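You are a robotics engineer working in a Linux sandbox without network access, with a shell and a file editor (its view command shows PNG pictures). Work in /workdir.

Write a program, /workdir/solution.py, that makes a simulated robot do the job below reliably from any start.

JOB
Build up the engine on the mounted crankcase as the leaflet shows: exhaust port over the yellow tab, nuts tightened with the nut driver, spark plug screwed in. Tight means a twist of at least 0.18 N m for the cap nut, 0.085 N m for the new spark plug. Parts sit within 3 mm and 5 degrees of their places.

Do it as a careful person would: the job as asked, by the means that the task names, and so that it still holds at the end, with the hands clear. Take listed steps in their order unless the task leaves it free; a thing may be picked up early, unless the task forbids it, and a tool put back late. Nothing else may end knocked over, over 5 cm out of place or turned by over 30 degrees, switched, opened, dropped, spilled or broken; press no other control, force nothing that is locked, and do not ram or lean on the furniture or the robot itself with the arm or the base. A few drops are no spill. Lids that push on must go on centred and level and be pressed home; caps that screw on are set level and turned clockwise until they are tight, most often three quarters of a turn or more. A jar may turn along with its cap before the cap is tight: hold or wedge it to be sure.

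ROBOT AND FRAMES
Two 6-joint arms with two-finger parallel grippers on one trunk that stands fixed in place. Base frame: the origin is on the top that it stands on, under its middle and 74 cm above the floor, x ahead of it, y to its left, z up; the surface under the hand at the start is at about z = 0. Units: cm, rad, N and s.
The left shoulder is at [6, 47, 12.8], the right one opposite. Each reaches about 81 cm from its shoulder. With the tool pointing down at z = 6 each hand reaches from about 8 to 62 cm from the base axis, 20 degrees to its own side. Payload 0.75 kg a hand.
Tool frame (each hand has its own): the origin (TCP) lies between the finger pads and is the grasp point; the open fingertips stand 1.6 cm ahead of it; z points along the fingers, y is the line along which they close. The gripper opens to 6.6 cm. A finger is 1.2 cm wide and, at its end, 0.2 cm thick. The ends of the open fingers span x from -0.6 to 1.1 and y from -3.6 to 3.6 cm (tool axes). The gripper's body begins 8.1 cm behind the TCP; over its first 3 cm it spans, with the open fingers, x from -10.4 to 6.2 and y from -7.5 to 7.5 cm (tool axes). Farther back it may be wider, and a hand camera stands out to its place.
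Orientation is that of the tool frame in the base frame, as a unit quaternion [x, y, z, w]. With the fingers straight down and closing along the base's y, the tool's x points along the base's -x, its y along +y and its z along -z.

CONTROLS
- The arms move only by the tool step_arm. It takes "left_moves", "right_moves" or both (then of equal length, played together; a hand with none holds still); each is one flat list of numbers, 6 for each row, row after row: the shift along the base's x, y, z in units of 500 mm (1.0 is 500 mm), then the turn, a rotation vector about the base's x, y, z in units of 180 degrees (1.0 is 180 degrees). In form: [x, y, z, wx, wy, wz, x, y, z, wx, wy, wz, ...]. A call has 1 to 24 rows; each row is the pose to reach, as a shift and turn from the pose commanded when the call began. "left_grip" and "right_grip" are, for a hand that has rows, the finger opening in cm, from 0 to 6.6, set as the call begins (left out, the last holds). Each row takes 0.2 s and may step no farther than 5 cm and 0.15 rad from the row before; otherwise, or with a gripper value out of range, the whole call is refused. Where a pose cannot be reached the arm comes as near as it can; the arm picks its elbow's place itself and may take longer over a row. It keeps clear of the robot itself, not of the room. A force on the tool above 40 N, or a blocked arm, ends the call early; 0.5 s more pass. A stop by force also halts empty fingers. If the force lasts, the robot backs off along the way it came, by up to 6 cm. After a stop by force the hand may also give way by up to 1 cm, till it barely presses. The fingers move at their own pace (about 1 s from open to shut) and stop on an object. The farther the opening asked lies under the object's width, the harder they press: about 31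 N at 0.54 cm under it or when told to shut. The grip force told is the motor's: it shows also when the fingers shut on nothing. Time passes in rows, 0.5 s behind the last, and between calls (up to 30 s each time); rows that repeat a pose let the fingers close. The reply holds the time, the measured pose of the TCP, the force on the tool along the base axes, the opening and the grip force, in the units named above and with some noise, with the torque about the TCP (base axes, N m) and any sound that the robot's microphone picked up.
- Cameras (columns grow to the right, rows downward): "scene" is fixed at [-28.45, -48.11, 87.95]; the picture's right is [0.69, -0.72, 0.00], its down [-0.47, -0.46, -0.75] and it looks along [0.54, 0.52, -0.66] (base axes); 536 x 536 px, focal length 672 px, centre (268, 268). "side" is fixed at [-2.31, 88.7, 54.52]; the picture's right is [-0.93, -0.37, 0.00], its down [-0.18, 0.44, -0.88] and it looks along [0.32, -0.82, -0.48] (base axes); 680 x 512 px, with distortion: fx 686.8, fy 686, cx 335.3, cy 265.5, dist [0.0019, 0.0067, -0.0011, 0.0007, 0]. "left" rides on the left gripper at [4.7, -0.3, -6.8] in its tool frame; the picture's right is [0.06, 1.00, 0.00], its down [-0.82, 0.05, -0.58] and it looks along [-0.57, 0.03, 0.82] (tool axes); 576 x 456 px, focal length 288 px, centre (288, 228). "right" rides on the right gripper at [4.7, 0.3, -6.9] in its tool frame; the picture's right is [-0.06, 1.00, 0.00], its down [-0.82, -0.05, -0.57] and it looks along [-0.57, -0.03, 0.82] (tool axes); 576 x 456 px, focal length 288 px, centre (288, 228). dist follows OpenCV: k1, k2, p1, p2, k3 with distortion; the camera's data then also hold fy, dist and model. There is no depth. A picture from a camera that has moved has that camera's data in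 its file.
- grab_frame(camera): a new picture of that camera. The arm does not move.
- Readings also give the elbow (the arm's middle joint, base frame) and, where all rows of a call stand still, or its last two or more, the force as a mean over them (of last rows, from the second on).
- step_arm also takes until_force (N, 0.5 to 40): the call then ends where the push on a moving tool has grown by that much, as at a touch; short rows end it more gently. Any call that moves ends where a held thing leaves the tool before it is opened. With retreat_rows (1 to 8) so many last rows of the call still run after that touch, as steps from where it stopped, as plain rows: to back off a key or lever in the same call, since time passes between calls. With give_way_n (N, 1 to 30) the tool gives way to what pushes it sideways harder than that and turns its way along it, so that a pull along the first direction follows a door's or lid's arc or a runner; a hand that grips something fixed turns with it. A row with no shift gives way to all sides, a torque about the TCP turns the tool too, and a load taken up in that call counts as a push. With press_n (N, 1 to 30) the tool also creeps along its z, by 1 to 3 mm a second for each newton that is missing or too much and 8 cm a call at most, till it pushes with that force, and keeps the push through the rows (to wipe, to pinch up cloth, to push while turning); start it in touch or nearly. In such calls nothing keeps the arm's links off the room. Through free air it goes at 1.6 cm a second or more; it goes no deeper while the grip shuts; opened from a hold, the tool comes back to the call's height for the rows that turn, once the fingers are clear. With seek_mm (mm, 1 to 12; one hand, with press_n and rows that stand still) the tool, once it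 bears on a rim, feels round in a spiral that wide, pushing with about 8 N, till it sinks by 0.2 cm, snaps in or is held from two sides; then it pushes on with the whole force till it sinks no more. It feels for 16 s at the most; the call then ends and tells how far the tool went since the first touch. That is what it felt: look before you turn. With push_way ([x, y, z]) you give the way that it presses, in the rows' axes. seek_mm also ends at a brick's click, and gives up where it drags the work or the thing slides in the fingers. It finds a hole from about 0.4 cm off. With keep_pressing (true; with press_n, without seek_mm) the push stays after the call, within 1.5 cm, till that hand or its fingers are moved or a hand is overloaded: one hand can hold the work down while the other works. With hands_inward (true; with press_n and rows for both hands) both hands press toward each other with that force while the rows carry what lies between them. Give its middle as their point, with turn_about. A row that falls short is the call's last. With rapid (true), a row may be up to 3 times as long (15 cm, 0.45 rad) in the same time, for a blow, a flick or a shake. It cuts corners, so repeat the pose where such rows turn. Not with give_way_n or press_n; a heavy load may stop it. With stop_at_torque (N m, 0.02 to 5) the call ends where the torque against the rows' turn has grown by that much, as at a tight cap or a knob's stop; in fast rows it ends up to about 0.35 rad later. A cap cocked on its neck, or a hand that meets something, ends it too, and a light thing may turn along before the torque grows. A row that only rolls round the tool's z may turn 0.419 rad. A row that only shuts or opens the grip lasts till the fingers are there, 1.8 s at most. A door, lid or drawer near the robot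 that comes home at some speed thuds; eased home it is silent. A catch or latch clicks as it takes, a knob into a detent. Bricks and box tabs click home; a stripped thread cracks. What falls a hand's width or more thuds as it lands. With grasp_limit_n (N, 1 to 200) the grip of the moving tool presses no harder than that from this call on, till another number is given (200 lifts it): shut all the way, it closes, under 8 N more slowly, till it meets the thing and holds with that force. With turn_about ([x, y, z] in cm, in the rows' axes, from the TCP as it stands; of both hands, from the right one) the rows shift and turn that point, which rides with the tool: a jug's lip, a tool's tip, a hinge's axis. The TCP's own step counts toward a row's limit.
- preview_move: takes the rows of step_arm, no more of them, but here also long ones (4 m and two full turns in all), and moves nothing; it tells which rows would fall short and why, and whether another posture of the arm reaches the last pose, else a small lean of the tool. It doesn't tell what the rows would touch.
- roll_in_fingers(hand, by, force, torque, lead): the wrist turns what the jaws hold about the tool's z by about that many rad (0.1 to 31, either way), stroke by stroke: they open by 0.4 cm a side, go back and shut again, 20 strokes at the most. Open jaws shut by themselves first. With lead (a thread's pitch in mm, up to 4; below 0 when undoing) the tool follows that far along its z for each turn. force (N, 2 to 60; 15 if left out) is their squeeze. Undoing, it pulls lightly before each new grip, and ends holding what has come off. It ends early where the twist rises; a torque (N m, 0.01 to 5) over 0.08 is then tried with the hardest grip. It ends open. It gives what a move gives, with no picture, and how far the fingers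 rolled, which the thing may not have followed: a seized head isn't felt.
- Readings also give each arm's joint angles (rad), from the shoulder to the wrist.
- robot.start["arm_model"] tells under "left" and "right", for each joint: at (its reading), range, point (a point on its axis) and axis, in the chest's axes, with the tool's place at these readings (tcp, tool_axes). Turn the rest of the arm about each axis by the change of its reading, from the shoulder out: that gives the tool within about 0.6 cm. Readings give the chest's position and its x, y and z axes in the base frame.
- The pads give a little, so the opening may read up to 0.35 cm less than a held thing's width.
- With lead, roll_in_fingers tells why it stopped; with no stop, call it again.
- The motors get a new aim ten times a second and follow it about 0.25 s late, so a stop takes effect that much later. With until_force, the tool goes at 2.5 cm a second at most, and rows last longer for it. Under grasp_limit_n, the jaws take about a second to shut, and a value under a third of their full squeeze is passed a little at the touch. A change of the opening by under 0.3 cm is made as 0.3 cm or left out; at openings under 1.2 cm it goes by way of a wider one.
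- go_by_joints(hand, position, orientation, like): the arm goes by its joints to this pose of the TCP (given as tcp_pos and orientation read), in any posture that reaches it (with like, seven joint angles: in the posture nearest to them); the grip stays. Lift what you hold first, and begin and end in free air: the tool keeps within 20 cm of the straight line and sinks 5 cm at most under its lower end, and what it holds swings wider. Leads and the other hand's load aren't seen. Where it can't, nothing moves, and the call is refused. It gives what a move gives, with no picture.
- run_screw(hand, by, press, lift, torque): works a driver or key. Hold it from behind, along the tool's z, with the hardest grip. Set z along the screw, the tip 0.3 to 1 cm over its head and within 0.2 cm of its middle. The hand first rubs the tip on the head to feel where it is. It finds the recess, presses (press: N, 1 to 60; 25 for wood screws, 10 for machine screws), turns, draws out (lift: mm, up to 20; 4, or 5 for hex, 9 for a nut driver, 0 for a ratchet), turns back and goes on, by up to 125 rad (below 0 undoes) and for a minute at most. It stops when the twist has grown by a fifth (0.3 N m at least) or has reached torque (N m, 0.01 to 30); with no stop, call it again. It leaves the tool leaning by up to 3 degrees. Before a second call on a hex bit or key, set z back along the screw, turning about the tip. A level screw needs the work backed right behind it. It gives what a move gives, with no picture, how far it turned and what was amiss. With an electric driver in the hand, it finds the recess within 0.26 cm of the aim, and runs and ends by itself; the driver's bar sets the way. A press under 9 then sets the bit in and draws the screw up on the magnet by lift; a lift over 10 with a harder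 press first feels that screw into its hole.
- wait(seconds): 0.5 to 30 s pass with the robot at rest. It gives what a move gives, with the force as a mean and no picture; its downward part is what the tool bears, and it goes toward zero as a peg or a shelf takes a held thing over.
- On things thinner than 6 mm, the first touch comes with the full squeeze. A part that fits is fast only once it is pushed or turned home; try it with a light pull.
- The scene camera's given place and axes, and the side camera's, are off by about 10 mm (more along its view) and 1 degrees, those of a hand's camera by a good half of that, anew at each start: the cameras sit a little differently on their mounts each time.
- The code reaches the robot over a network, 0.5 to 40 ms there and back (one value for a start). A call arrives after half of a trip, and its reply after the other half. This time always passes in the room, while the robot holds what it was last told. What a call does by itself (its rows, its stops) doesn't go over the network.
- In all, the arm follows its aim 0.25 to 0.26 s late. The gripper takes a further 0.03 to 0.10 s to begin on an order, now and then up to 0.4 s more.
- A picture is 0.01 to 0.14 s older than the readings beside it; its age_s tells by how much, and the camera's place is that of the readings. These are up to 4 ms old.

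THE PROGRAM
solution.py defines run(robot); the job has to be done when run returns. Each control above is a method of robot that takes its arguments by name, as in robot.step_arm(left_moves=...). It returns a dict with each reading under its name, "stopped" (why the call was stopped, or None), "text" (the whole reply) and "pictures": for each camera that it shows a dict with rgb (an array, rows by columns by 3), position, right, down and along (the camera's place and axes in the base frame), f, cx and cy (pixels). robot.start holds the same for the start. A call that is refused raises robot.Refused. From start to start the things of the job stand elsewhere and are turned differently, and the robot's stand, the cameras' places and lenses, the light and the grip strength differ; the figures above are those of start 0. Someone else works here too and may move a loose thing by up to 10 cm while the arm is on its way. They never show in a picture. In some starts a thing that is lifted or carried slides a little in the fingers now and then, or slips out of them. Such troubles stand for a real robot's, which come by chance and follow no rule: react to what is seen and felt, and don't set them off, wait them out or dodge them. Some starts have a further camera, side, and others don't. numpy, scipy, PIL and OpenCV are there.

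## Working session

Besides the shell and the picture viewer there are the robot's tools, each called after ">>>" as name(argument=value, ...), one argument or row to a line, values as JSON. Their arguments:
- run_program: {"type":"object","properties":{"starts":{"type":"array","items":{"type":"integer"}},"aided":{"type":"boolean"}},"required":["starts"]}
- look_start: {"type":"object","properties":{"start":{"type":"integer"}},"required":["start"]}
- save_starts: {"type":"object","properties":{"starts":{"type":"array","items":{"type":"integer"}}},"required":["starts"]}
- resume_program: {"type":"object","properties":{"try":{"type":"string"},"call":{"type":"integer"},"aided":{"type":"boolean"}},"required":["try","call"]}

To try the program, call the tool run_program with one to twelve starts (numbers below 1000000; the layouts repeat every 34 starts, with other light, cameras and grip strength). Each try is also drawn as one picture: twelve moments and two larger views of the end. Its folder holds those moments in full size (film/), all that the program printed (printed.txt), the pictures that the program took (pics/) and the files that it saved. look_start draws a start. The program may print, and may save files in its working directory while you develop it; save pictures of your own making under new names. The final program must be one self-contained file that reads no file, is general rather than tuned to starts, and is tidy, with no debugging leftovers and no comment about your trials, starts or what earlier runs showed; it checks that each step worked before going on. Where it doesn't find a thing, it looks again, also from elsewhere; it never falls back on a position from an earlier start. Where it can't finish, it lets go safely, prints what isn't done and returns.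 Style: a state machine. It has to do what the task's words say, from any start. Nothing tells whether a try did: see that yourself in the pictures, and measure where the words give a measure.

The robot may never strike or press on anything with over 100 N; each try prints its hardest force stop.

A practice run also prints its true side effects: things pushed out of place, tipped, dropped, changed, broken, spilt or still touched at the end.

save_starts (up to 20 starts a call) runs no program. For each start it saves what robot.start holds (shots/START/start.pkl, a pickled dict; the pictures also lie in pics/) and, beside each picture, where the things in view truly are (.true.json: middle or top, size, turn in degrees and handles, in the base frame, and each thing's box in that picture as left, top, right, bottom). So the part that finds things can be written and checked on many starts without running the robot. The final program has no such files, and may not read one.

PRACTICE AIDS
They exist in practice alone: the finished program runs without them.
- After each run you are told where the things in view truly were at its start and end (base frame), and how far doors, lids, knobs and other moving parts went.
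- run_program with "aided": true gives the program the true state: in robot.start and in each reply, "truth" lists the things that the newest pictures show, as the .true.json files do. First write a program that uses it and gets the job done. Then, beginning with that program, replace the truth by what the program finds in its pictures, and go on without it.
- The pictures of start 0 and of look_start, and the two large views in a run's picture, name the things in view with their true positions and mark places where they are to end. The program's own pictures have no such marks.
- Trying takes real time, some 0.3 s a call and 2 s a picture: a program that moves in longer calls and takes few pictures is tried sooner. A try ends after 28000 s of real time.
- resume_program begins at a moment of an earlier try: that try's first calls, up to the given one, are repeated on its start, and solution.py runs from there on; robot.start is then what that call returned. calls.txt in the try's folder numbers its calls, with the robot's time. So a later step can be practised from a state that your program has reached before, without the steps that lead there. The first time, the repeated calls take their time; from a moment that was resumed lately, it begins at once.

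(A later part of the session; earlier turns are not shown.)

```bash
cd /workdir && cat src/f_things.py src/g_find.py src/h_plan.py
```

```text
# ----------------------------------------------------------------------------- the things of the job
# Each thing's frame has its origin in the middle of its underside and z along its axis.

PLATE_TOP, DECK, PISTON_TOP, STUD_TOP = 0.8, 9.8, 12.5, 17.6
GASKET, BARREL, HEAD_PLATE, HEAD, NUT, PLUG, PLUG_THREAD, DRIVER = 0.15, 5.4, 1.22, 2.62, 1.45, 5.68, 1.09, 13.8
REST_TOP, STAND_FLOOR, STAND_TOP = 1.5, 1.6, 4.0
BARREL_SEAT = DECK + GASKET
HEAD_SEAT = BARREL_SEAT + BARREL + GASKET
NUT_SEAT = HEAD_SEAT + HEAD_PLATE
STUDS = 2.15 * np.array([(1, 1), (-1, -1), (-1, 1), (1, -1)])
# Weights on the logarithms of red, green and blue that bring out a colour.
YELLOW, GREEN, BROWN, TEAL, BRIGHT = vec(1, 1, -2), vec(-1.5, 2, -0.5), vec(2, -1.2, -0.8), vec(-2, 1, 1), vec(0.3, 0.3, 0.3)

Box = collections.namedtuple("Box", "pose low high")
Grip = collections.namedtuple("Grip", "height depths widths opening squeeze")
Grasp = collections.namedtuple("Grasp", "tool width cost")


def box(half_x, half_y, bottom, top, centre=(0, 0)):
    return Box(Pose((*centre, 0)), (-half_x, -half_y, bottom), (half_x, half_y, top))


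def flange(half, z, bore):
    return [square(half, half, z, 0.6), ring(bore, z)] + [ring(0.435, z, centre=stud) for stud in STUDS]


def lying(radius, roll=0.0):
    """The resting pose of a thing on its side."""
    return Pose(radius * Z, turn(np.pi / 2 * X) @ turn(roll * Z))


def upside_down(height):
    return Pose(height * Z, turn(np.pi * X))


class Thing:
    """Something on the table, and where it is.

    shape is its outline and boxes its bulk; the first box has a flat top if it is a support. turns is how often the
    outline repeats round the axis, rests are the ways it can lie, and tints are (point, colour) marks that tell it
    from its like or tell its sides apart.
    """

    def __init__(self, name, shape, boxes, turns=1, rests=(Pose(),), tints=(), grip=None):
        self.name, self.shape, self.boxes, self.turns = name, shape, boxes, turns
        self.rests, self.tints, self.grip = rests, tints, grip
        self.pose = None
        self.points = np.concatenate([pose(box_points(low, high)) for pose, low, high in boxes])
        self.centre = (self.points.min(0) + self.points.max(0)) / 2 * Z
        self.radius = norm(self.points - self.centre).max()

    def bulk(self):
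        return [] if self.pose is None else [Box(self.pose @ pose, low, high) for pose, low, high in self.boxes]

    def grasps(self):
        """Tool poses in the thing's frame with the fingers closing across its axis."""
        height, depths, widths, _, _ = self.grip
        count = self.turns * len(widths)
        for k, pitch, (shallow, depth) in itertools.product(range(count), range(-165, 181, 15), enumerate(depths)):
            tool = hand_at(height * Z, k * 2 * np.pi / count, pitch * DEG) @ Pose(depth * Z)
            yield Grasp(tool, widths[k % len(widths)], 0.2 * shallow + 0.3 * (k % len(widths)))


def make_crankcase():
    """Its yellow tab is on the -x side."""
    body = [box(3.5, 2.4, 0, 8.2), box(4, 1.8, 2.2, 8.2), box(3, 3, 6, DECK), box(0.8, 1.5, 7.9, 9.1, (-3.8, 0)),
            box(1.6, 1.8, 2.8, 8, (0, -4.2)), box(2.6, 0.7, 3.5, 7.3, (0, -5.3)), box(0.9, 8.1, 4.5, 6.3),
            box(4.1, 1.7, 2.9, 7.9, (0, 4.6)), box(3.1, 1.7, 1.3, 9.5, (0, 4.6))]
    shape = Shape([rod for stud in STUDS for rod in turned((0.345, DECK), (0.335, STUD_TOP), centre=stud)],
                  [square(3, 3, DECK, 0.6), ring(2.0, PISTON_TOP), square(5.75, 7, PLATE_TOP)],
                  [block(pose(low) + 0.2, pose(high) - 0.2) for pose, low, high in body]
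                  + turned((1.95, DECK), (1.95, PISTON_TOP)), 0.28)
    boxes = [box(5.75, 7, 0, PLATE_TOP), *body, box(2, 2, DECK, PISTON_TOP), *(box(0.35, 0.35, DECK, STUD_TOP, at) for at in STUDS),
             *(box(0.55, 0.55, 0, 1.25, at) for at in itertools.product((-4.8, 4.8), (-6, 6)))]
    return Thing("crankcase", shape, boxes, 2, tints=[((-4.1, y, 9.05), YELLOW / 2) for y in (-1, 1)])


def make_board(name, half_x, half_y, top):
    return Thing(name, Shape([block((-half_x, -half_y, 0), (half_x, half_y, top))], gap=0.35), [box(half_x, half_y, 0, top)],
                 4 if half_x == half_y else 2, tints=[((0, half_y - 0.6, top), BROWN)])


def make_leaflet():
    """A card that rises from the -y edge of its foot and leans back toward +y."""
    slope = Pose((0, -9.65, 0), turn(-33 * DEG * X))
    return Thing("leaflet", Shape(marks=[square(21, 9.65, 0.15)], gap=0.6), [Box(slope, (-21, 0, 0), (21, 11, 32))], 2,
                 tints=[((x, y, 0), sign * BRIGHT / 2) for x in (-19, 0, 19) for y, sign in ((-9, 1), (-11, -1))])


def make_gasket(name, bore, colour):
    tints = [((x, y, GASKET), colour / 4) for x, y in 2.55 * np.array([(1, 0), (0, 1), (-1, 0), (0, -1)])]
    return Thing(name, Shape(marks=flange(2.95, GASKET, bore), gap=0.2), [box(2.95, 2.95, 0, GASKET)], 4, tints=tints,
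                 grip=Grip(GASKET / 2, (0.52,), (5.9,), OPEN, 14))


def make_barrel():
    """Its exhaust port is on the -x side."""
    shape = Shape(marks=flange(3.0, BARREL, 2.04), mute=[block((-2.85, -2.85, 0), (2.85, 2.85, BARREL))], gap=0.2)
    return Thing("barrel", shape, [box(3, 3, 0, BARREL), box(0.6, 1.4, 0.5, 3, (-3.6, 0))], 4,
                 tints=[((-3.75, y, 2.6), BROWN / 2) for y in (-0.6, 0.6)], grip=Grip(4.1, (0.8,), (6.0,), OPEN, 200))


def make_head():
    fins = []
    for k, y in itertools.product(range(4), (-0.72, 0, 0.72)):
        low, high = block((1.0, y - 0.07, HEAD_PLATE - 0.1), (2.95, y + 0.07, HEAD - 0.05))
        high[high[:, 0] > 2, 2] -= 0.35
        fins.append([upright((0, 0, 0), k * np.pi / 2)(rim) for rim in (low, high)])
    shape = Shape([(square(3, 3, 0, 0.62), square(3, 3, HEAD_PLATE, 0.62))] + turned((1.3, HEAD_PLATE - 0.1), (1.3, HEAD)),
                  [ring(0.74, HEAD)] + flange(3, HEAD_PLATE, 1)[2:], fins, 0.2)
    boxes = [box(3, 3, 0, HEAD_PLATE), box(3, 0.8, 0, HEAD - 0.1), box(0.8, 3, 0, HEAD - 0.1), box(0.95, 0.95, 0, HEAD)]
    return Thing("head", shape, boxes, 4, grip=Grip(1.1, (0.5,), (6.0,), OPEN, 200))


def make_nut(number):
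    shape = Shape(turned((0.65, 0), (0.65, 1.16), corners=6) + turned((0.47, 1.16), (0.4, NUT)), [ring(0.38, 0, 6)], gap=0.08)
    return Thing("cap nut %d" % number, shape, [box(0.7, 0.65, 0, NUT)], 6, (Pose(), lying(0.65), upside_down(NUT)),
                 grip=Grip(0.7, (0.3, 0.15, 0.0), (1.3, 1.5), 2.8, 200))


def make_plug():
    shape = Shape(turned((0.65, 0), (0.65, PLUG_THREAD)) + turned((0.93, PLUG_THREAD), (0.93, 1.3))
                  + turned((0.95, 1.3), (0.95, 2.38), corners=6) + turned((0.64, 2.38), (0.55, 4.9))
                  + turned((0.27, 4.9), (0.27, PLUG)), gap=0.12)
    return Thing("spark plug", shape, [box(0.65, 0.65, 0, PLUG), box(1, 0.95, PLUG_THREAD, 2.38)], 6, (lying(0.95),),
                 [((0, 0, 3.5), BRIGHT), ((0, 0, 0.6), -BRIGHT)], Grip(1.9, (0.45, 0.25), (1.9, 2.2), 3.6, 200))


def make_driver():
    shape = Shape(turned((0.95, 0), (0.95, 2.4), (0.39, 2.85), (0.39, 6))
                  + turned((0.7, 6), (1.29, 6.7), (1.29, 13.3), (1.04, DRIVER), corners=6), gap=0.2)
    return Thing("nut driver", shape, [box(0.9, 0.9, 0, 6), box(1.4, 1.3, 6, DRIVER)], 6,
                 tints=[((0, 0, z), TEAL / 2) for z in (8, 12)], grip=Grip(8.0, (1.0,), (2.58,), 4.6, 200))


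# ----------------------------------------------------------------------------- finding things

TABLE = vec(-8, -62), vec(72, 56)


class Chart:
    """A part of the table from above, as the views show it at a height."""

    def __init__(self, views, low, high, cell):
        self.views, self.low, self.cell, self.known = views, np.array(low, float), cell, {}
        self.size = tuple(int(n) for n in (high - self.low) / cell)

    def around(self, point, radius):
        return Chart(self.views, point[:2] - radius, point[:2] + radius, self.cell)

    def place(self, column, row):
        return self.low + self.cell * vec(column, row)

    def warp(self, view, image, z):
        plane = np.array([[self.cell, 0, self.low[0]], [0, self.cell, self.low[1]], [0, 0, z]]) - np.outer(view.camera.p, Z)
        return cv2.warpPerspective(image, LENS @ view.camera.R.T @ plane, self.size, flags=cv2.WARP_INVERSE_MAP | cv2.INTER_LINEAR)

    def edges(self, z):
        """The edges on which the views agree, each as the cosine and sine of twice its normal's angle."""
        if z not in self.known:
            total, weights = np.zeros((2, *self.size[::-1]), np.float32), 0.25
            for view in self.views:
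                weight = self.warp(view, view.weight(), z)
                if weight.any():
                    image = self.warp(view, np.sqrt(view.rgb, dtype=np.float32), z)
                    gx, gy = cv2.Sobel(image, -1, 1, 0), cv2.Sobel(image, -1, 0, 1)
                    xx, yy, xy = (cv2.transform(a * b, np.ones((1, 3))) for a, b in ((gx, gx), (gy, gy), (gx, gy)))
                    total += np.array([xx - yy, 2 * xy]) * (weight / (xx + yy + 30))
                    weights = weights + weight
            self.known[z] = total / weights
        return self.known[z]

    def search(self, shape, rest, period, count=6):
        """The poses that best explain the edges, for a shape that rests as given but is shifted and turned."""
        points, tangents = shape.outline(rest.local(300 * Z))
        level = abs(tangents @ rest.R[2]) < 0.35
        points, tangents = rest(points[level]), tangents[level] @ rest.R.T
        radius = norm(points[:, :2]).max()
        coarse = max(1, int(radius ** 0.7 / 11 / self.cell + 0.5))
        cell, half = self.cell * coarse, int(radius / self.cell / coarse) + 2
        levels = np.round(points[:, 2] / cell / 3) * cell * 3
        layers = [(levels == z, [cv2.blur(layer, (coarse + 1 | 1,) * 2)[::coarse, ::coarse] for layer in self.edges(round(z, 2))])
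                  for z in np.unique(levels) if (levels == z).mean() > 0.04]
        yaws = np.linspace(0, period, int(period * radius / cell / 1.8) + 2)[:-1]
        best, best_yaw = -1, 0
        for yaw in yaws:
            spots = np.round((points @ turn(yaw * Z).T)[:, 1::-1] / cell).astype(int) + half
            angles, score = 2 * (np.arctan2(tangents[:, 1], tangents[:, 0]) + yaw), 0
            for chosen, layer in layers:
                for image, part in zip(layer, (-np.cos(angles), -np.sin(angles))):
                    kernel = np.zeros((2 * half + 1,) * 2, np.float32)
                    np.add.at(kernel, tuple(spots[chosen].T), part[chosen] / len(points))
                    score = score + cv2.filter2D(image, -1, kernel, borderType=cv2.BORDER_CONSTANT)
            best, best_yaw = np.maximum(best, score), np.where(score > best, yaw, best_yaw)
        return [(best[row, column], upright(np.r_[self.place(column * coarse, row * coarse), 0], best_yaw[row, column]) @ rest)
                for row, column in peaks(best, 0.4 * radius / cell, count)]


def smooth(image, sigma):
    return cv2.GaussianBlur(image, (0, 0), sigma)


def peaks(score, apart, count):
    """Rows and columns of the highest local maxima."""
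    rows, columns = np.nonzero((score == ndimage.maximum_filter(score, 2 * int(apart) + 3)) & (score > 0))
    order = np.argsort(-score[rows, columns])[:count]
    return list(zip(rows[order], columns[order]))


# ----------------------------------------------------------------------------- keeping clear

HAND_BODY = np.concatenate([box_points((-2.6, -7.5, -10.2), (2.6, 7.5, -8.1)), box_points((3, -1.2, -9), (6.3, 1.2, -6.9)),
                            box_points((-10.4, -2.5, -14), (-3.5, 2.5, -10.3), 2.6),
                            box_points((-3.5, -3.3, -22), (3.5, 3.3, -10), 4)])
FINGER_SECTIONS = [(0, 0.85, 0.11), (0.5, 0.95, 0.35), (1.1, 1.06, 0.62), (2, 1.24, 1.05), (3, 1.45, 1.5),
                   (4.2, 2.0, 2.1), (5.6, 2.6, 3.0), (7.5, 1.8, 3.0)]
JOINT_LEVERS = vec(50, 50, 38, 20, 20, 12)
ROBOT_BOXES = [(Pose(), (-5, -5, 0), (5, 5, 4.8)), (Pose(), (-4, -3.6, 0), (3.6, 3.6, 11)),
               (Pose((0, 0, 8), turn(-0.38 * Y)), (-2.4, -2.2, 0), (2.4, 2.2, 70))] \
    + [box for y in (-47, 47) for box in ((Pose((6, y, 0)), (-10.5, -10.5, 0), (10.5, 10.5, 1.5)),
                                          (Pose((6, y, 0)), (-6.5, -6.5, 0), (6.5, 6.5, 16)))]


def finger_points(width):
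    return np.array([(x, side * (width / 2 + y), TIP_Z - back) for back, top, thick in FINGER_SECTIONS
                     for x in np.linspace(-0.16 - 0.36 * min(back, 6), top, 3) for y in (0.1 * back, thick) for side in (-1, 1)])


class Room:
    """The obstacles at one moment, as boxes."""

    def __init__(self, boxes):
        self.R = np.array([pose.R for pose, _, _ in boxes])
        self.centre = np.array([pose(np.add(low, high) / 2) for pose, low, high in boxes])
        self.half = np.array([np.subtract(high, low) / 2 for _, low, high in boxes])

    def distance(self, points):
        """From each point to the nearest box; below zero inside."""
        beyond = abs((points - self.centre[:, None]) @ self.R) - self.half[:, None]
        return (norm(np.maximum(beyond, 0)) + np.minimum(beyond.max(-1), 0)).min(0)

    def gaps(self, arm, tool, width):
        """How clear the fingers are, and how clear the hand's body and the forearm."""
        elbow, wrist, _ = arm.links(arm.joints_for(tool))
        body = tool(HAND_BODY)
        return (self.distance(tool(finger_points(width))).min(),
                min(self.distance(body).min(), body[:, 2].min(), self.distance(np.linspace(wrist, elbow, 8)[:6]).min() - 4))

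    def clearance(self, arm, tool, width, load=None):
        points = tool(finger_points(width) if load is None else np.r_[finger_points(width), load])
        return min(self.gaps(arm, tool, width)[1], self.distance(points).min(), points[:, 2].min())


def strain(arm, tool):
    """Zero in an easy posture, growing toward the joints' limits, and infinite beyond them."""
    q = arm.joints_for(tool)
    room = np.minimum(q - JOINT_LOW, JOINT_HIGH - q)
    return np.inf if room.min() < 0 else float((np.maximum(1 - room / 0.35, 0) ** 2).sum())


def arm_boxes(arm):
    """An arm as an obstacle for the other one."""
    elbow, wrist, _ = arm.links(arm.q)
    boxes = [(arm.tool, (-3, -7.5, -10.5), (6.5, 7.5, -6.5)), (arm.tool, (-10.5, -3.5, -23), (3.5, 3.5, -10)),
             (arm.tool, (-2.5, -5.5, -7), (2.5, 5.5, TIP_Z))]
    for start, end in ((arm.shoulder, elbow), (elbow, wrist)):
        boxes.append((Pose(start, axes_along(end - start)), (-4.5, -4.5, -4), (4.5, 4.5, norm(end - start) + 3)))
    return boxes


def route(arm, room, goal, width, load=None, margin=2.5):
    """Joint angles to pass through on a clear way to the goal: a lazily checked road map with random stops."""
    ends, chance = [arm.tool, goal], np.random.default_rng(0)
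    tight = [min(margin, 0.8 * room.clearance(arm, end, width, load) - 0.05) for end in ends]

    def clear(q):
        tool = arm.tool_at(q)
        need = min([margin] + [gap + 0.2 * norm(end.to(tool) * (1, 1, 1, 8, 8, 8)) for gap, end in zip(tight, ends)])
        return room.clearance(arm, tool, width, load) >= need

    def passable(a, b):
        count = 2 + int(abs(b - a) @ JOINT_LEVERS / 2.5)
        return all(clear(a + (b - a) * k / count) for k in chance.permutation(np.arange(1, count)))

    nodes, known = [arm.q, arm.joints_for(goal)], {}
    fresh = [arm.joints_for(end.moved(far * way)) for end in ends for way in (Z, -end.R[:, 2]) for far in (3, 6, 10, 15, 21)]
    for _ in range(6):
        nodes += [q for q in fresh if np.all(q > JOINT_LOW) and np.all(q < JOINT_HIGH) and clear(q)]
        lengths = norm((np.array(nodes)[:, None] - nodes) * JOINT_LEVERS) + 6
        for _ in range(150):
            for pair, good in known.items():
                if not good:
                    lengths[pair] = lengths[pair[::-1]] = 0
            before = csgraph.dijkstra(lengths, indices=1, return_predecessors=True)[1]
            if before[0] < 0:
                break
            way = [0]
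            while way[-1] != 1:
                way.append(before[way[-1]])
            for pair in zip(way, way[1:]):
                if pair not in known:
                    known[pair] = passable(nodes[pair[0]], nodes[pair[1]])
                if not known[pair]:
                    break
            else:
                return [nodes[k] for k in way[1:]]
        fresh = [nodes[0] + chance.uniform(-0.2, 1.2, 6) * (nodes[1] - nodes[0])
                 + chance.normal((0, -0.25, -0.1, 0, 0, 0), (0.2, 0.25, 0.3, 0.3, 0.3, 0.3)) for _ in range(25)]
    raise Trouble("the %s arm has no clear way" % arm.side)
```

```bash
cd /workdir && cat src/i_scene.py dev/k_job_old.txt
```

```text
# ----------------------------------------------------------------------------- where everything is


class Scene:
    """The things on the table, and how to find them in views."""

    def __init__(self):
        self.crankcase, self.leaflet = make_crankcase(), make_leaflet()
        self.rest, self.board = make_board("gasket rest", 8.5, 4, 0.6), make_board("peg board", 8.5, 5, 1.6)
        self.stand = make_board("driver stand", 3.6, 3.6, STAND_TOP)
        self.gaskets = [make_gasket("base gasket", 2.14, GREEN), make_gasket("head gasket", 2.04, BROWN)]
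        self.barrel, self.head, self.plug, self.driver = make_barrel(), make_head(), make_plug(), make_driver()
        self.nuts = [make_nut(k + 1) for k in range(4)]
        self.supports = [self.crankcase, self.board, self.rest, self.stand]
        self.things = [*self.supports, self.leaflet, *self.gaskets, self.barrel, self.head, self.driver, self.plug, *self.nuts]
        self.dismissed = []

    def bulk(self, *ignored):
        return ROBOT_BOXES + [item for thing in self.things if thing not in ignored for item in thing.bulk()]

    def level(self, thing, point):
        """How high the thing's underside is if its middle is at a point."""
        for support in self.supports:
            if support.pose is not None and thing not in self.supports:
                _, low, high = support.boxes[0]
                if np.all(abs(support.pose.local(np.r_[point[:2], 0])[:2]) < high[:2]):
                    held = {(self.rest, gasket): REST_TOP for gasket in self.gaskets} | {(self.stand, self.driver): STAND_FLOOR}
                    return held.get((support, thing), high[2])
        return 0.0

    def tint(self, thing, pose, views):
        """How well the colours in the views bear out a pose."""
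        total = 0.0
        for point, colour in thing.tints:
            seen = [view.colours(pose([point]))[0] @ colour for view in views if view.shows(view.project(pose(point)))
                    and (thing is not self.barrel or not thing.shape.hides(np.array([point]), pose.local(view.camera.p))[0])]
            total += np.median(seen) if seen else np.nan
        return float(np.clip(np.nan_to_num(total), -1, 1))

    def locate(self, thing, chart, count=3):
        """The best fit of a thing anywhere on a chart."""
        grid = [chart.place(column, row) for column in range(0, chart.size[0], 10) for row in range(0, chart.size[1], 10)]
        reach = max(2 * chart.cell, thing.radius / 25) * FOCAL / min(view.camera.p[2] for view in chart.views)
        best = (-np.inf, None)
        for rest, level in itertools.product(thing.rests, {self.level(thing, point) for point in grid}):
            rest = (Pose(-rest(thing.centre) * (1, 1, 0)) @ rest).raised(level)
            period = 2 * np.pi / (thing.turns if abs(rest.R[2, 2]) > 0.9 else 1)
            for _, guess in chart.search(thing.shape, rest, period, count):
                if abs(self.level(thing, guess(thing.centre)) - level) > 0.1:
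                    continue
                fit = fit_outline(chart.views, thing.shape, guess, vec(0.3, 0.3, 0.05, 0.003, 0.003, 0.05), (reach + 1, reach / 2 + 2, 2))
                for k in range(round(2 * np.pi / period)):
                    pose = fit.pose @ upright((0, 0, 0), k * period)
                    score = fit.share * fit.count / (fit.count + 30) + 0.4 * self.tint(thing, pose, chart.views)
                    best = max(best, (score, Fit(pose, fit.share, fit.count)), key=lambda item: item[0])
        trace("located", thing.name, best[0], best[1] and best[1].share)
        return best[1]

    def oddness(self, view, ignored):
        """How much each pixel stands out from the bare top that it should show, and where that can be told."""
        labels = np.ones((ROWS, COLUMNS), np.uint8)
        for k, support in enumerate(self.supports):
            for pose, low, high in support.bulk()[:1]:
                view.paint(labels, pose(box_points(low, high, 6)), 0)
                view.paint(labels, pose(square(*high)), k + 2)
        tops = [support.boxes[0][1] for support in self.supports]
        for pose, low, high in self.bulk(*ignored):
            if not any(low is top for top in tops):
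                view.paint(labels, pose(box_points(low, high, 6)), 0)
        image = np.log(view.rgb + np.float32(12))
        odd, usable = np.zeros((2, ROWS, COLUMNS), np.float32)
        for label in np.unique(labels[labels > 0]):
            region = cv2.erode((labels == label) * view.free, np.ones((5, 5))).astype(np.float32)
            plain = region * (table_mask(view.rgb) if label == 1 else 1)
            fair = plain
            for _ in range(3):
                difference = image - smooth(image * plain[..., None], 14) / (smooth(plain, 14)[..., None] + 1e-4)
                light = difference.mean(-1)
                here = np.minimum(np.hypot(norm(difference - light[..., None]) / 0.16, np.maximum(light, 0) / 0.5), 1)
                plain = fair * (1.05 - here)
            odd, usable = odd + region * here, usable + region
        return odd, usable * view.weight()

    def leads(self, chart, sought, size):
        """Places on the chart where something small lies that is not accounted for, the likeliest first."""
        maps = [self.oddness(view, sought) for view in chart.views]
        found = []
        for level in (0.0, PLATE_TOP, self.board.boxes[0].high[2]):
            odd = sum(chart.warp(view, value * weight, level + 1.15) for view, (value, weight) in zip(chart.views, maps))
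            seen = sum(chart.warp(view, weight, level + 1.15) for view, (_, weight) in zip(chart.views, maps))
            middle, around = (smooth(odd, sigma / chart.cell) / (smooth(seen, sigma / chart.cell) + 0.15) for sigma in (size, 2.5))
            score = middle - around
            found += [(score[row, column], np.r_[chart.place(column, row), level]) for row, column in peaks(score, 0.7 / chart.cell, 40)
                      if self.level(sought[0], chart.place(column, row)) == level]
        places = []
        for score, place in sorted(found, key=lambda item: -item[0]):
            if score > 0.2 and all(norm((place - other)[:2]) > 1.2 for other in places + self.dismissed):
                places.append(place)
                trace("lead", score, place)
        return places

    def find_all(self, views):
        chart = Chart(views, *TABLE, 0.14)
        for thing in self.things[:9]:
            fit = self.locate(thing, chart.around(self.rest.pose.p, 12) if thing in self.gaskets else chart)
            thing.pose = fit.pose
        if self.leaflet.pose.local(0 * Z)[1] > 0:
            self.leaflet.pose = self.leaflet.pose @ upright(0 * Z, np.pi)
        self.driver.pose = self.locate(self.driver, chart.around(self.stand.pose.p, 3.5)).pose
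        fits = [self.locate(self.plug, chart.around(place, 5)) for place in self.leads(chart, [self.plug], 0.7)[:2]]
        self.plug.pose = max(fits, key=lambda f: f.share).pose
        for nut, place in zip(self.nuts, self.leads(chart, self.nuts, 0.28)):
            nut.pose = upright(place)


# ----------------------------------------------------------------------------- the job

SURVEY = [(37, 44, 30, 90, -5, 0), (29, 17, 30, 80, 25, 0), (17, 22, 30, 40, 25, 0), (28, 33, 30, -30, -5, -15),
          (30, 36, 30, -90, 25, 15), (16, 13, 30, 160, -5, 0), (38, 16, 30, 180, 25, 15), (35, 25, 30, 180, 25, 0)]


class Job:
    """What the robot knows, and the skills that it works with."""

    def __init__(self, robot):
        self.arms = [Arm(robot, "left"), Arm(robot, "right")]
        self.views, self.finger_views = [], []
        self.crankcase = Thing("crankcase", CRANKCASE_BOXES + STUD_BOXES + [((-2, -2, 0), (2, 2, PISTON_TOP))])
        self.parts = make_parts()
        self.others = []
        self.seen_by = {}
        self.held = None

    def things(self):
        return [self.crankcase] + self.parts + self.others

    def other(self, arm):
        return self.arms[arm.side == "left"]

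    def room(self, *ignored, beside=None):
        """The obstacles without the ignored things; beside an arm, the other arm is one too."""
        return Room(ROBOT_BOXES + (arm_boxes(self.other(beside)) if beside else [])
                    + [(thing.pose, low, high) for thing in self.things() for low, high in thing.boxes
                       if thing.pose is not None and thing not in ignored])

    def park(self, arm):
        goal = Pose((30, -52 * arm.sign, 33), pointing_down(0))
        if norm(arm.tool.p - goal.p) > 6:
            self.travel(arm, goal)

    def travel(self, arm, goal, grip=None, held=None):
        """Takes the hand to a pose on a clear way. held is the thing in the hand and its pose in the tool's frame."""
        if goal.p[1] * arm.sign > -32:
            self.park(self.other(arm))
        load = held and held[1](np.concatenate([box_points(low, high) for low, high in held[0].boxes]))
        for q in route(arm, self.room(*(held or ())[:1], beside=arm), goal, max(arm.width, grip or 0), load):
            arm.swing(arm.tool_at(q), grip)

    def survey(self):
        for arm in self.arms:
            arm.anchor()
        for arm in self.arms:
            arm.swing(Pose((30, -49 * arm.sign, 31), pointing_down(0)), OPEN)
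        for arm in self.arms:
            for k, (x, y, z, yaw, pitch, lean) in enumerate(SURVEY):
                mirror = -arm.sign
                arm.swing(Pose((x, mirror * y, z), pointing_down(mirror * yaw * DEG, pitch * DEG, mirror * lean * DEG)))
                self.views.append(arm.look())
                if k == 0:
                    arm.set_grip(2.0)
                    self.finger_views.append(arm.look())
                    arm.set_grip(OPEN)
            arm.swing(Pose((30, -49 * arm.sign, 31), pointing_down(0)))
        self.spots, miss = calibrate(self.arms, self.views, self.finger_views)
        return miss

    def viewpoint(self, arm, point, yaw, distance=15.0, pitches=(15, 0, 28, -12, -25), turns=(0, 20, -20, 45, -45, 90, -90, 135, -135, 180)):
        """A clear pose from which the arm's camera sees the point, with the hand as near to the yaw as may be."""
        room = self.room()
        for farther, aside, pitch in itertools.product((0, 4, 9), turns, pitches):
            R = pointing_down(yaw + aside * DEG, pitch * DEG)
            tool = Pose(point - R @ arm.camera_on_tool()((distance + farther) * unit(vec(0, -0.3, 1))), R)
            if strain(arm, tool) < 0.5 and room.clearance(arm, tool, OPEN) > 1.5:
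                return tool
        return None

    def look_at(self, arm, point, yaw, **options):
        tool = self.viewpoint(arm, point, yaw, **options)
        if tool is None:
            raise Trouble("the %s hand finds no place to look from" % arm.side)
        self.travel(arm, tool, OPEN)
        return arm.look()

    def measure_crankcase(self):
        close = []
        for arm in self.arms:
            point = self.crankcase.pose((0, 0, 14.5))
            outward = np.arctan2(*(point - arm.shoulder)[1::-1])
            for aside, pitches in ((0, (-10, -25)), (60, (10, -10, -25)), (120, (25, 35)), (-60, (-10, -25)), (-120, (25, 35))):
                tool = self.viewpoint(arm, point, outward + aside * DEG, 15, pitches, (0, -15 * np.sign(aside), -30 * np.sign(aside)))
                if tool is not None:
                    self.travel(arm, tool, OPEN)
                    close.append(arm.look())
        self.views += close
        self.spots, miss = calibrate(self.arms, self.views, self.finger_views)
        self.crankcase.pose, share, _ = fit_outline(close, self.crankcase.shape, self.crankcase.pose,
                                                 vec(1, 1, 0.1, 0.002, 0.002, 0.1), (10, 8, 6, 4, 3, 2))
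        for arm in self.arms:
            self.seen_by[arm.side], share, _ = fit_outline([view for view in close if view.arm is arm], self.crankcase.shape,
                                                        self.crankcase.pose, vec(0.2, 0.2, 0.2, 0.003, 0.003, 0.02), (3, 2, 2))
            trace("crank", arm.side, len([v for v in close if v.arm is arm]), self.seen_by[arm.side].p, turn_of(self.seen_by[arm.side].R) / DEG, share, miss)

    # parts

    def seat_poses(self, arm, part):
        return [self.seen_by[arm.side] @ upright(part.seat * Z, k * np.pi / 2) for k in range(part.turns)]

    def plan_part(self, part):
        """The best (arm, part in the tool's frame, seat) with which one hand takes the part to its seat."""
        room, plans = self.room(part), []
        for arm, k, pitch in itertools.product(self.arms, range(4), (0, -12, 12, -24, 24, -35)):
            tool = hand_at(part.pose(part.grip_height * Z), part.pose.yaw + k * np.pi / 2, pitch * DEG)
            cost = abs(pitch) / 30 + strain(arm, tool) + strain(arm, tool.raised(5))
            if cost == np.inf:
                continue
            gaps = np.min([room.gaps(arm, tool.raised(h), OPEN) for h in (0, 1.5, 4, 8)], 0)
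            if gaps[0] < 0.15 or gaps[1] < 0.8:
                continue
            cost += 2 * max(0, 1 - gaps[1] / 2.5)
            grasp = tool.inv() @ part.pose
            for seat in self.seat_poses(arm, part):
                low = seat @ grasp.inv()
                high = low.raised(STUD_TOP + 2.5 - part.seat)
                total = cost + 2 * strain(arm, high) + strain(arm, low)
                if total < np.inf and room.gaps(arm, low, OPEN)[1] > 0.6:
                    plans.append((total, arm, grasp, seat))
        trace("plans", part.name, len(plans))
        return min(plans, key=lambda plan: plan[0])[1:] if plans else None

    def take_part(self, part):
        arm, grasp, seat = self.plan_part(part)
        height = max(high[2] for _, high in part.boxes)
        view = self.look_at(arm, part.pose(height * Z), (part.pose @ grasp.inv()).yaw + np.pi)
        part.pose, share, _ = fit_outline([view], part.shape, part.pose, vec(1, 1, 0.03, 0.002, 0.002, 0.1), (12, 8, 6, 4, 2.5, 2))
        trace("seen", part.name, arm.side, part.pose.p, part.pose.yaw / DEG, share)
        rise = height - part.grip_height
        self.travel(arm, (part.pose @ grasp.inv()).raised(rise + 3.5), OPEN)
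        arm.glide((part.pose @ grasp.inv()).raised(rise + 1.8), 0.9)
        near = arm.look()
        part.pose, share, _ = fit_outline([view, near], part.shape, part.pose, vec(0.3, 0.3, 0.2, 0.005, 0.005, 0.05), (6, 4, 2.5, 2))
        trace("seen", part.name, arm.side, part.pose.p, part.pose.yaw / DEG, share)
        arm.descend(part.pose @ grasp.inv(), TIP_Z * Z, [rise + 0.6, rise - 0.3, 0])
        arm.set_grip(0, part.squeeze)
        grasp = arm.tool.inv() @ part.pose
        trace("width", arm.width, arm.reply[arm.side + "_finger_force"])
        arm.glide(arm.tool.raised(4), 1.0)
        return arm, self.grasp_seen(arm, part, grasp), seat

    def grasp_seen(self, arm, part, grasp, spread=vec(0.3, 0.2, 0.3, 0.02, 0.1, 0.03)):
        view, best = arm.look(), None
        for pivot in (0, 8, -8, 16, -16, 24, -24, 32, -32, 40, -40):
            guess = view.tool @ Pose(TIP_Z * Z, turn(pivot * DEG * Y)) @ Pose(-TIP_Z * Z) @ grasp
            fit = fit_outline([view], part.shape, guess, spread, (16, 12, 8, 6, 4, 2.5, 2), view.tool.R)
            if best is None or fit.share * fit.count > 1.1 * best.share * best.count:
                best = fit
            if best.share > 0.55:
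                break
        trace("in hand", (view.tool @ grasp).to(best.pose)[:3], (view.tool @ grasp).to(best.pose)[3:] / DEG, best.share, arm.width, pivot)
        return view.tool.inv() @ best.pose

    def set_part(self, arm, part, grasp, seat):
        gap = STUD_TOP - part.seat
        self.travel(arm, (seat @ grasp.inv()).raised(gap + 2.5), held=(part, grasp))
        for attempt in range(4):
            grasp = self.grasp_seen(arm, part, grasp)
            low = seat @ grasp.inv()
            arm.descend(low.raised(gap), grasp.p, [1.4, 0.6], 0.05)
            arm.press(-Z, 8, seek_mm=5)
            miss = (arm.tool @ grasp).to(seat)
            trace("sought", -miss[2], gap, miss[:2], miss[3:] / DEG, arm.force)
            now = self.grasp_seen(arm, part, grasp)
            if (arm.tool @ now).p[2] < seat.p[2] + gap - 0.5:
                break
            arm.glide(low.raised(gap + 2.5), 0.8)
            arm.anchor()
        arm.set_grip(OPEN, 200)
        trace("opened", (arm.tool @ grasp).to(seat)[:3])
        part.pose = seat
        arm.glide(low.raised(gap + 3.5 - part.grip_height), 1.5)
        before = arm.read
        arm.anchor()
        trace("anchor", before.to(arm.read)[:3])
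        arm.look()
```

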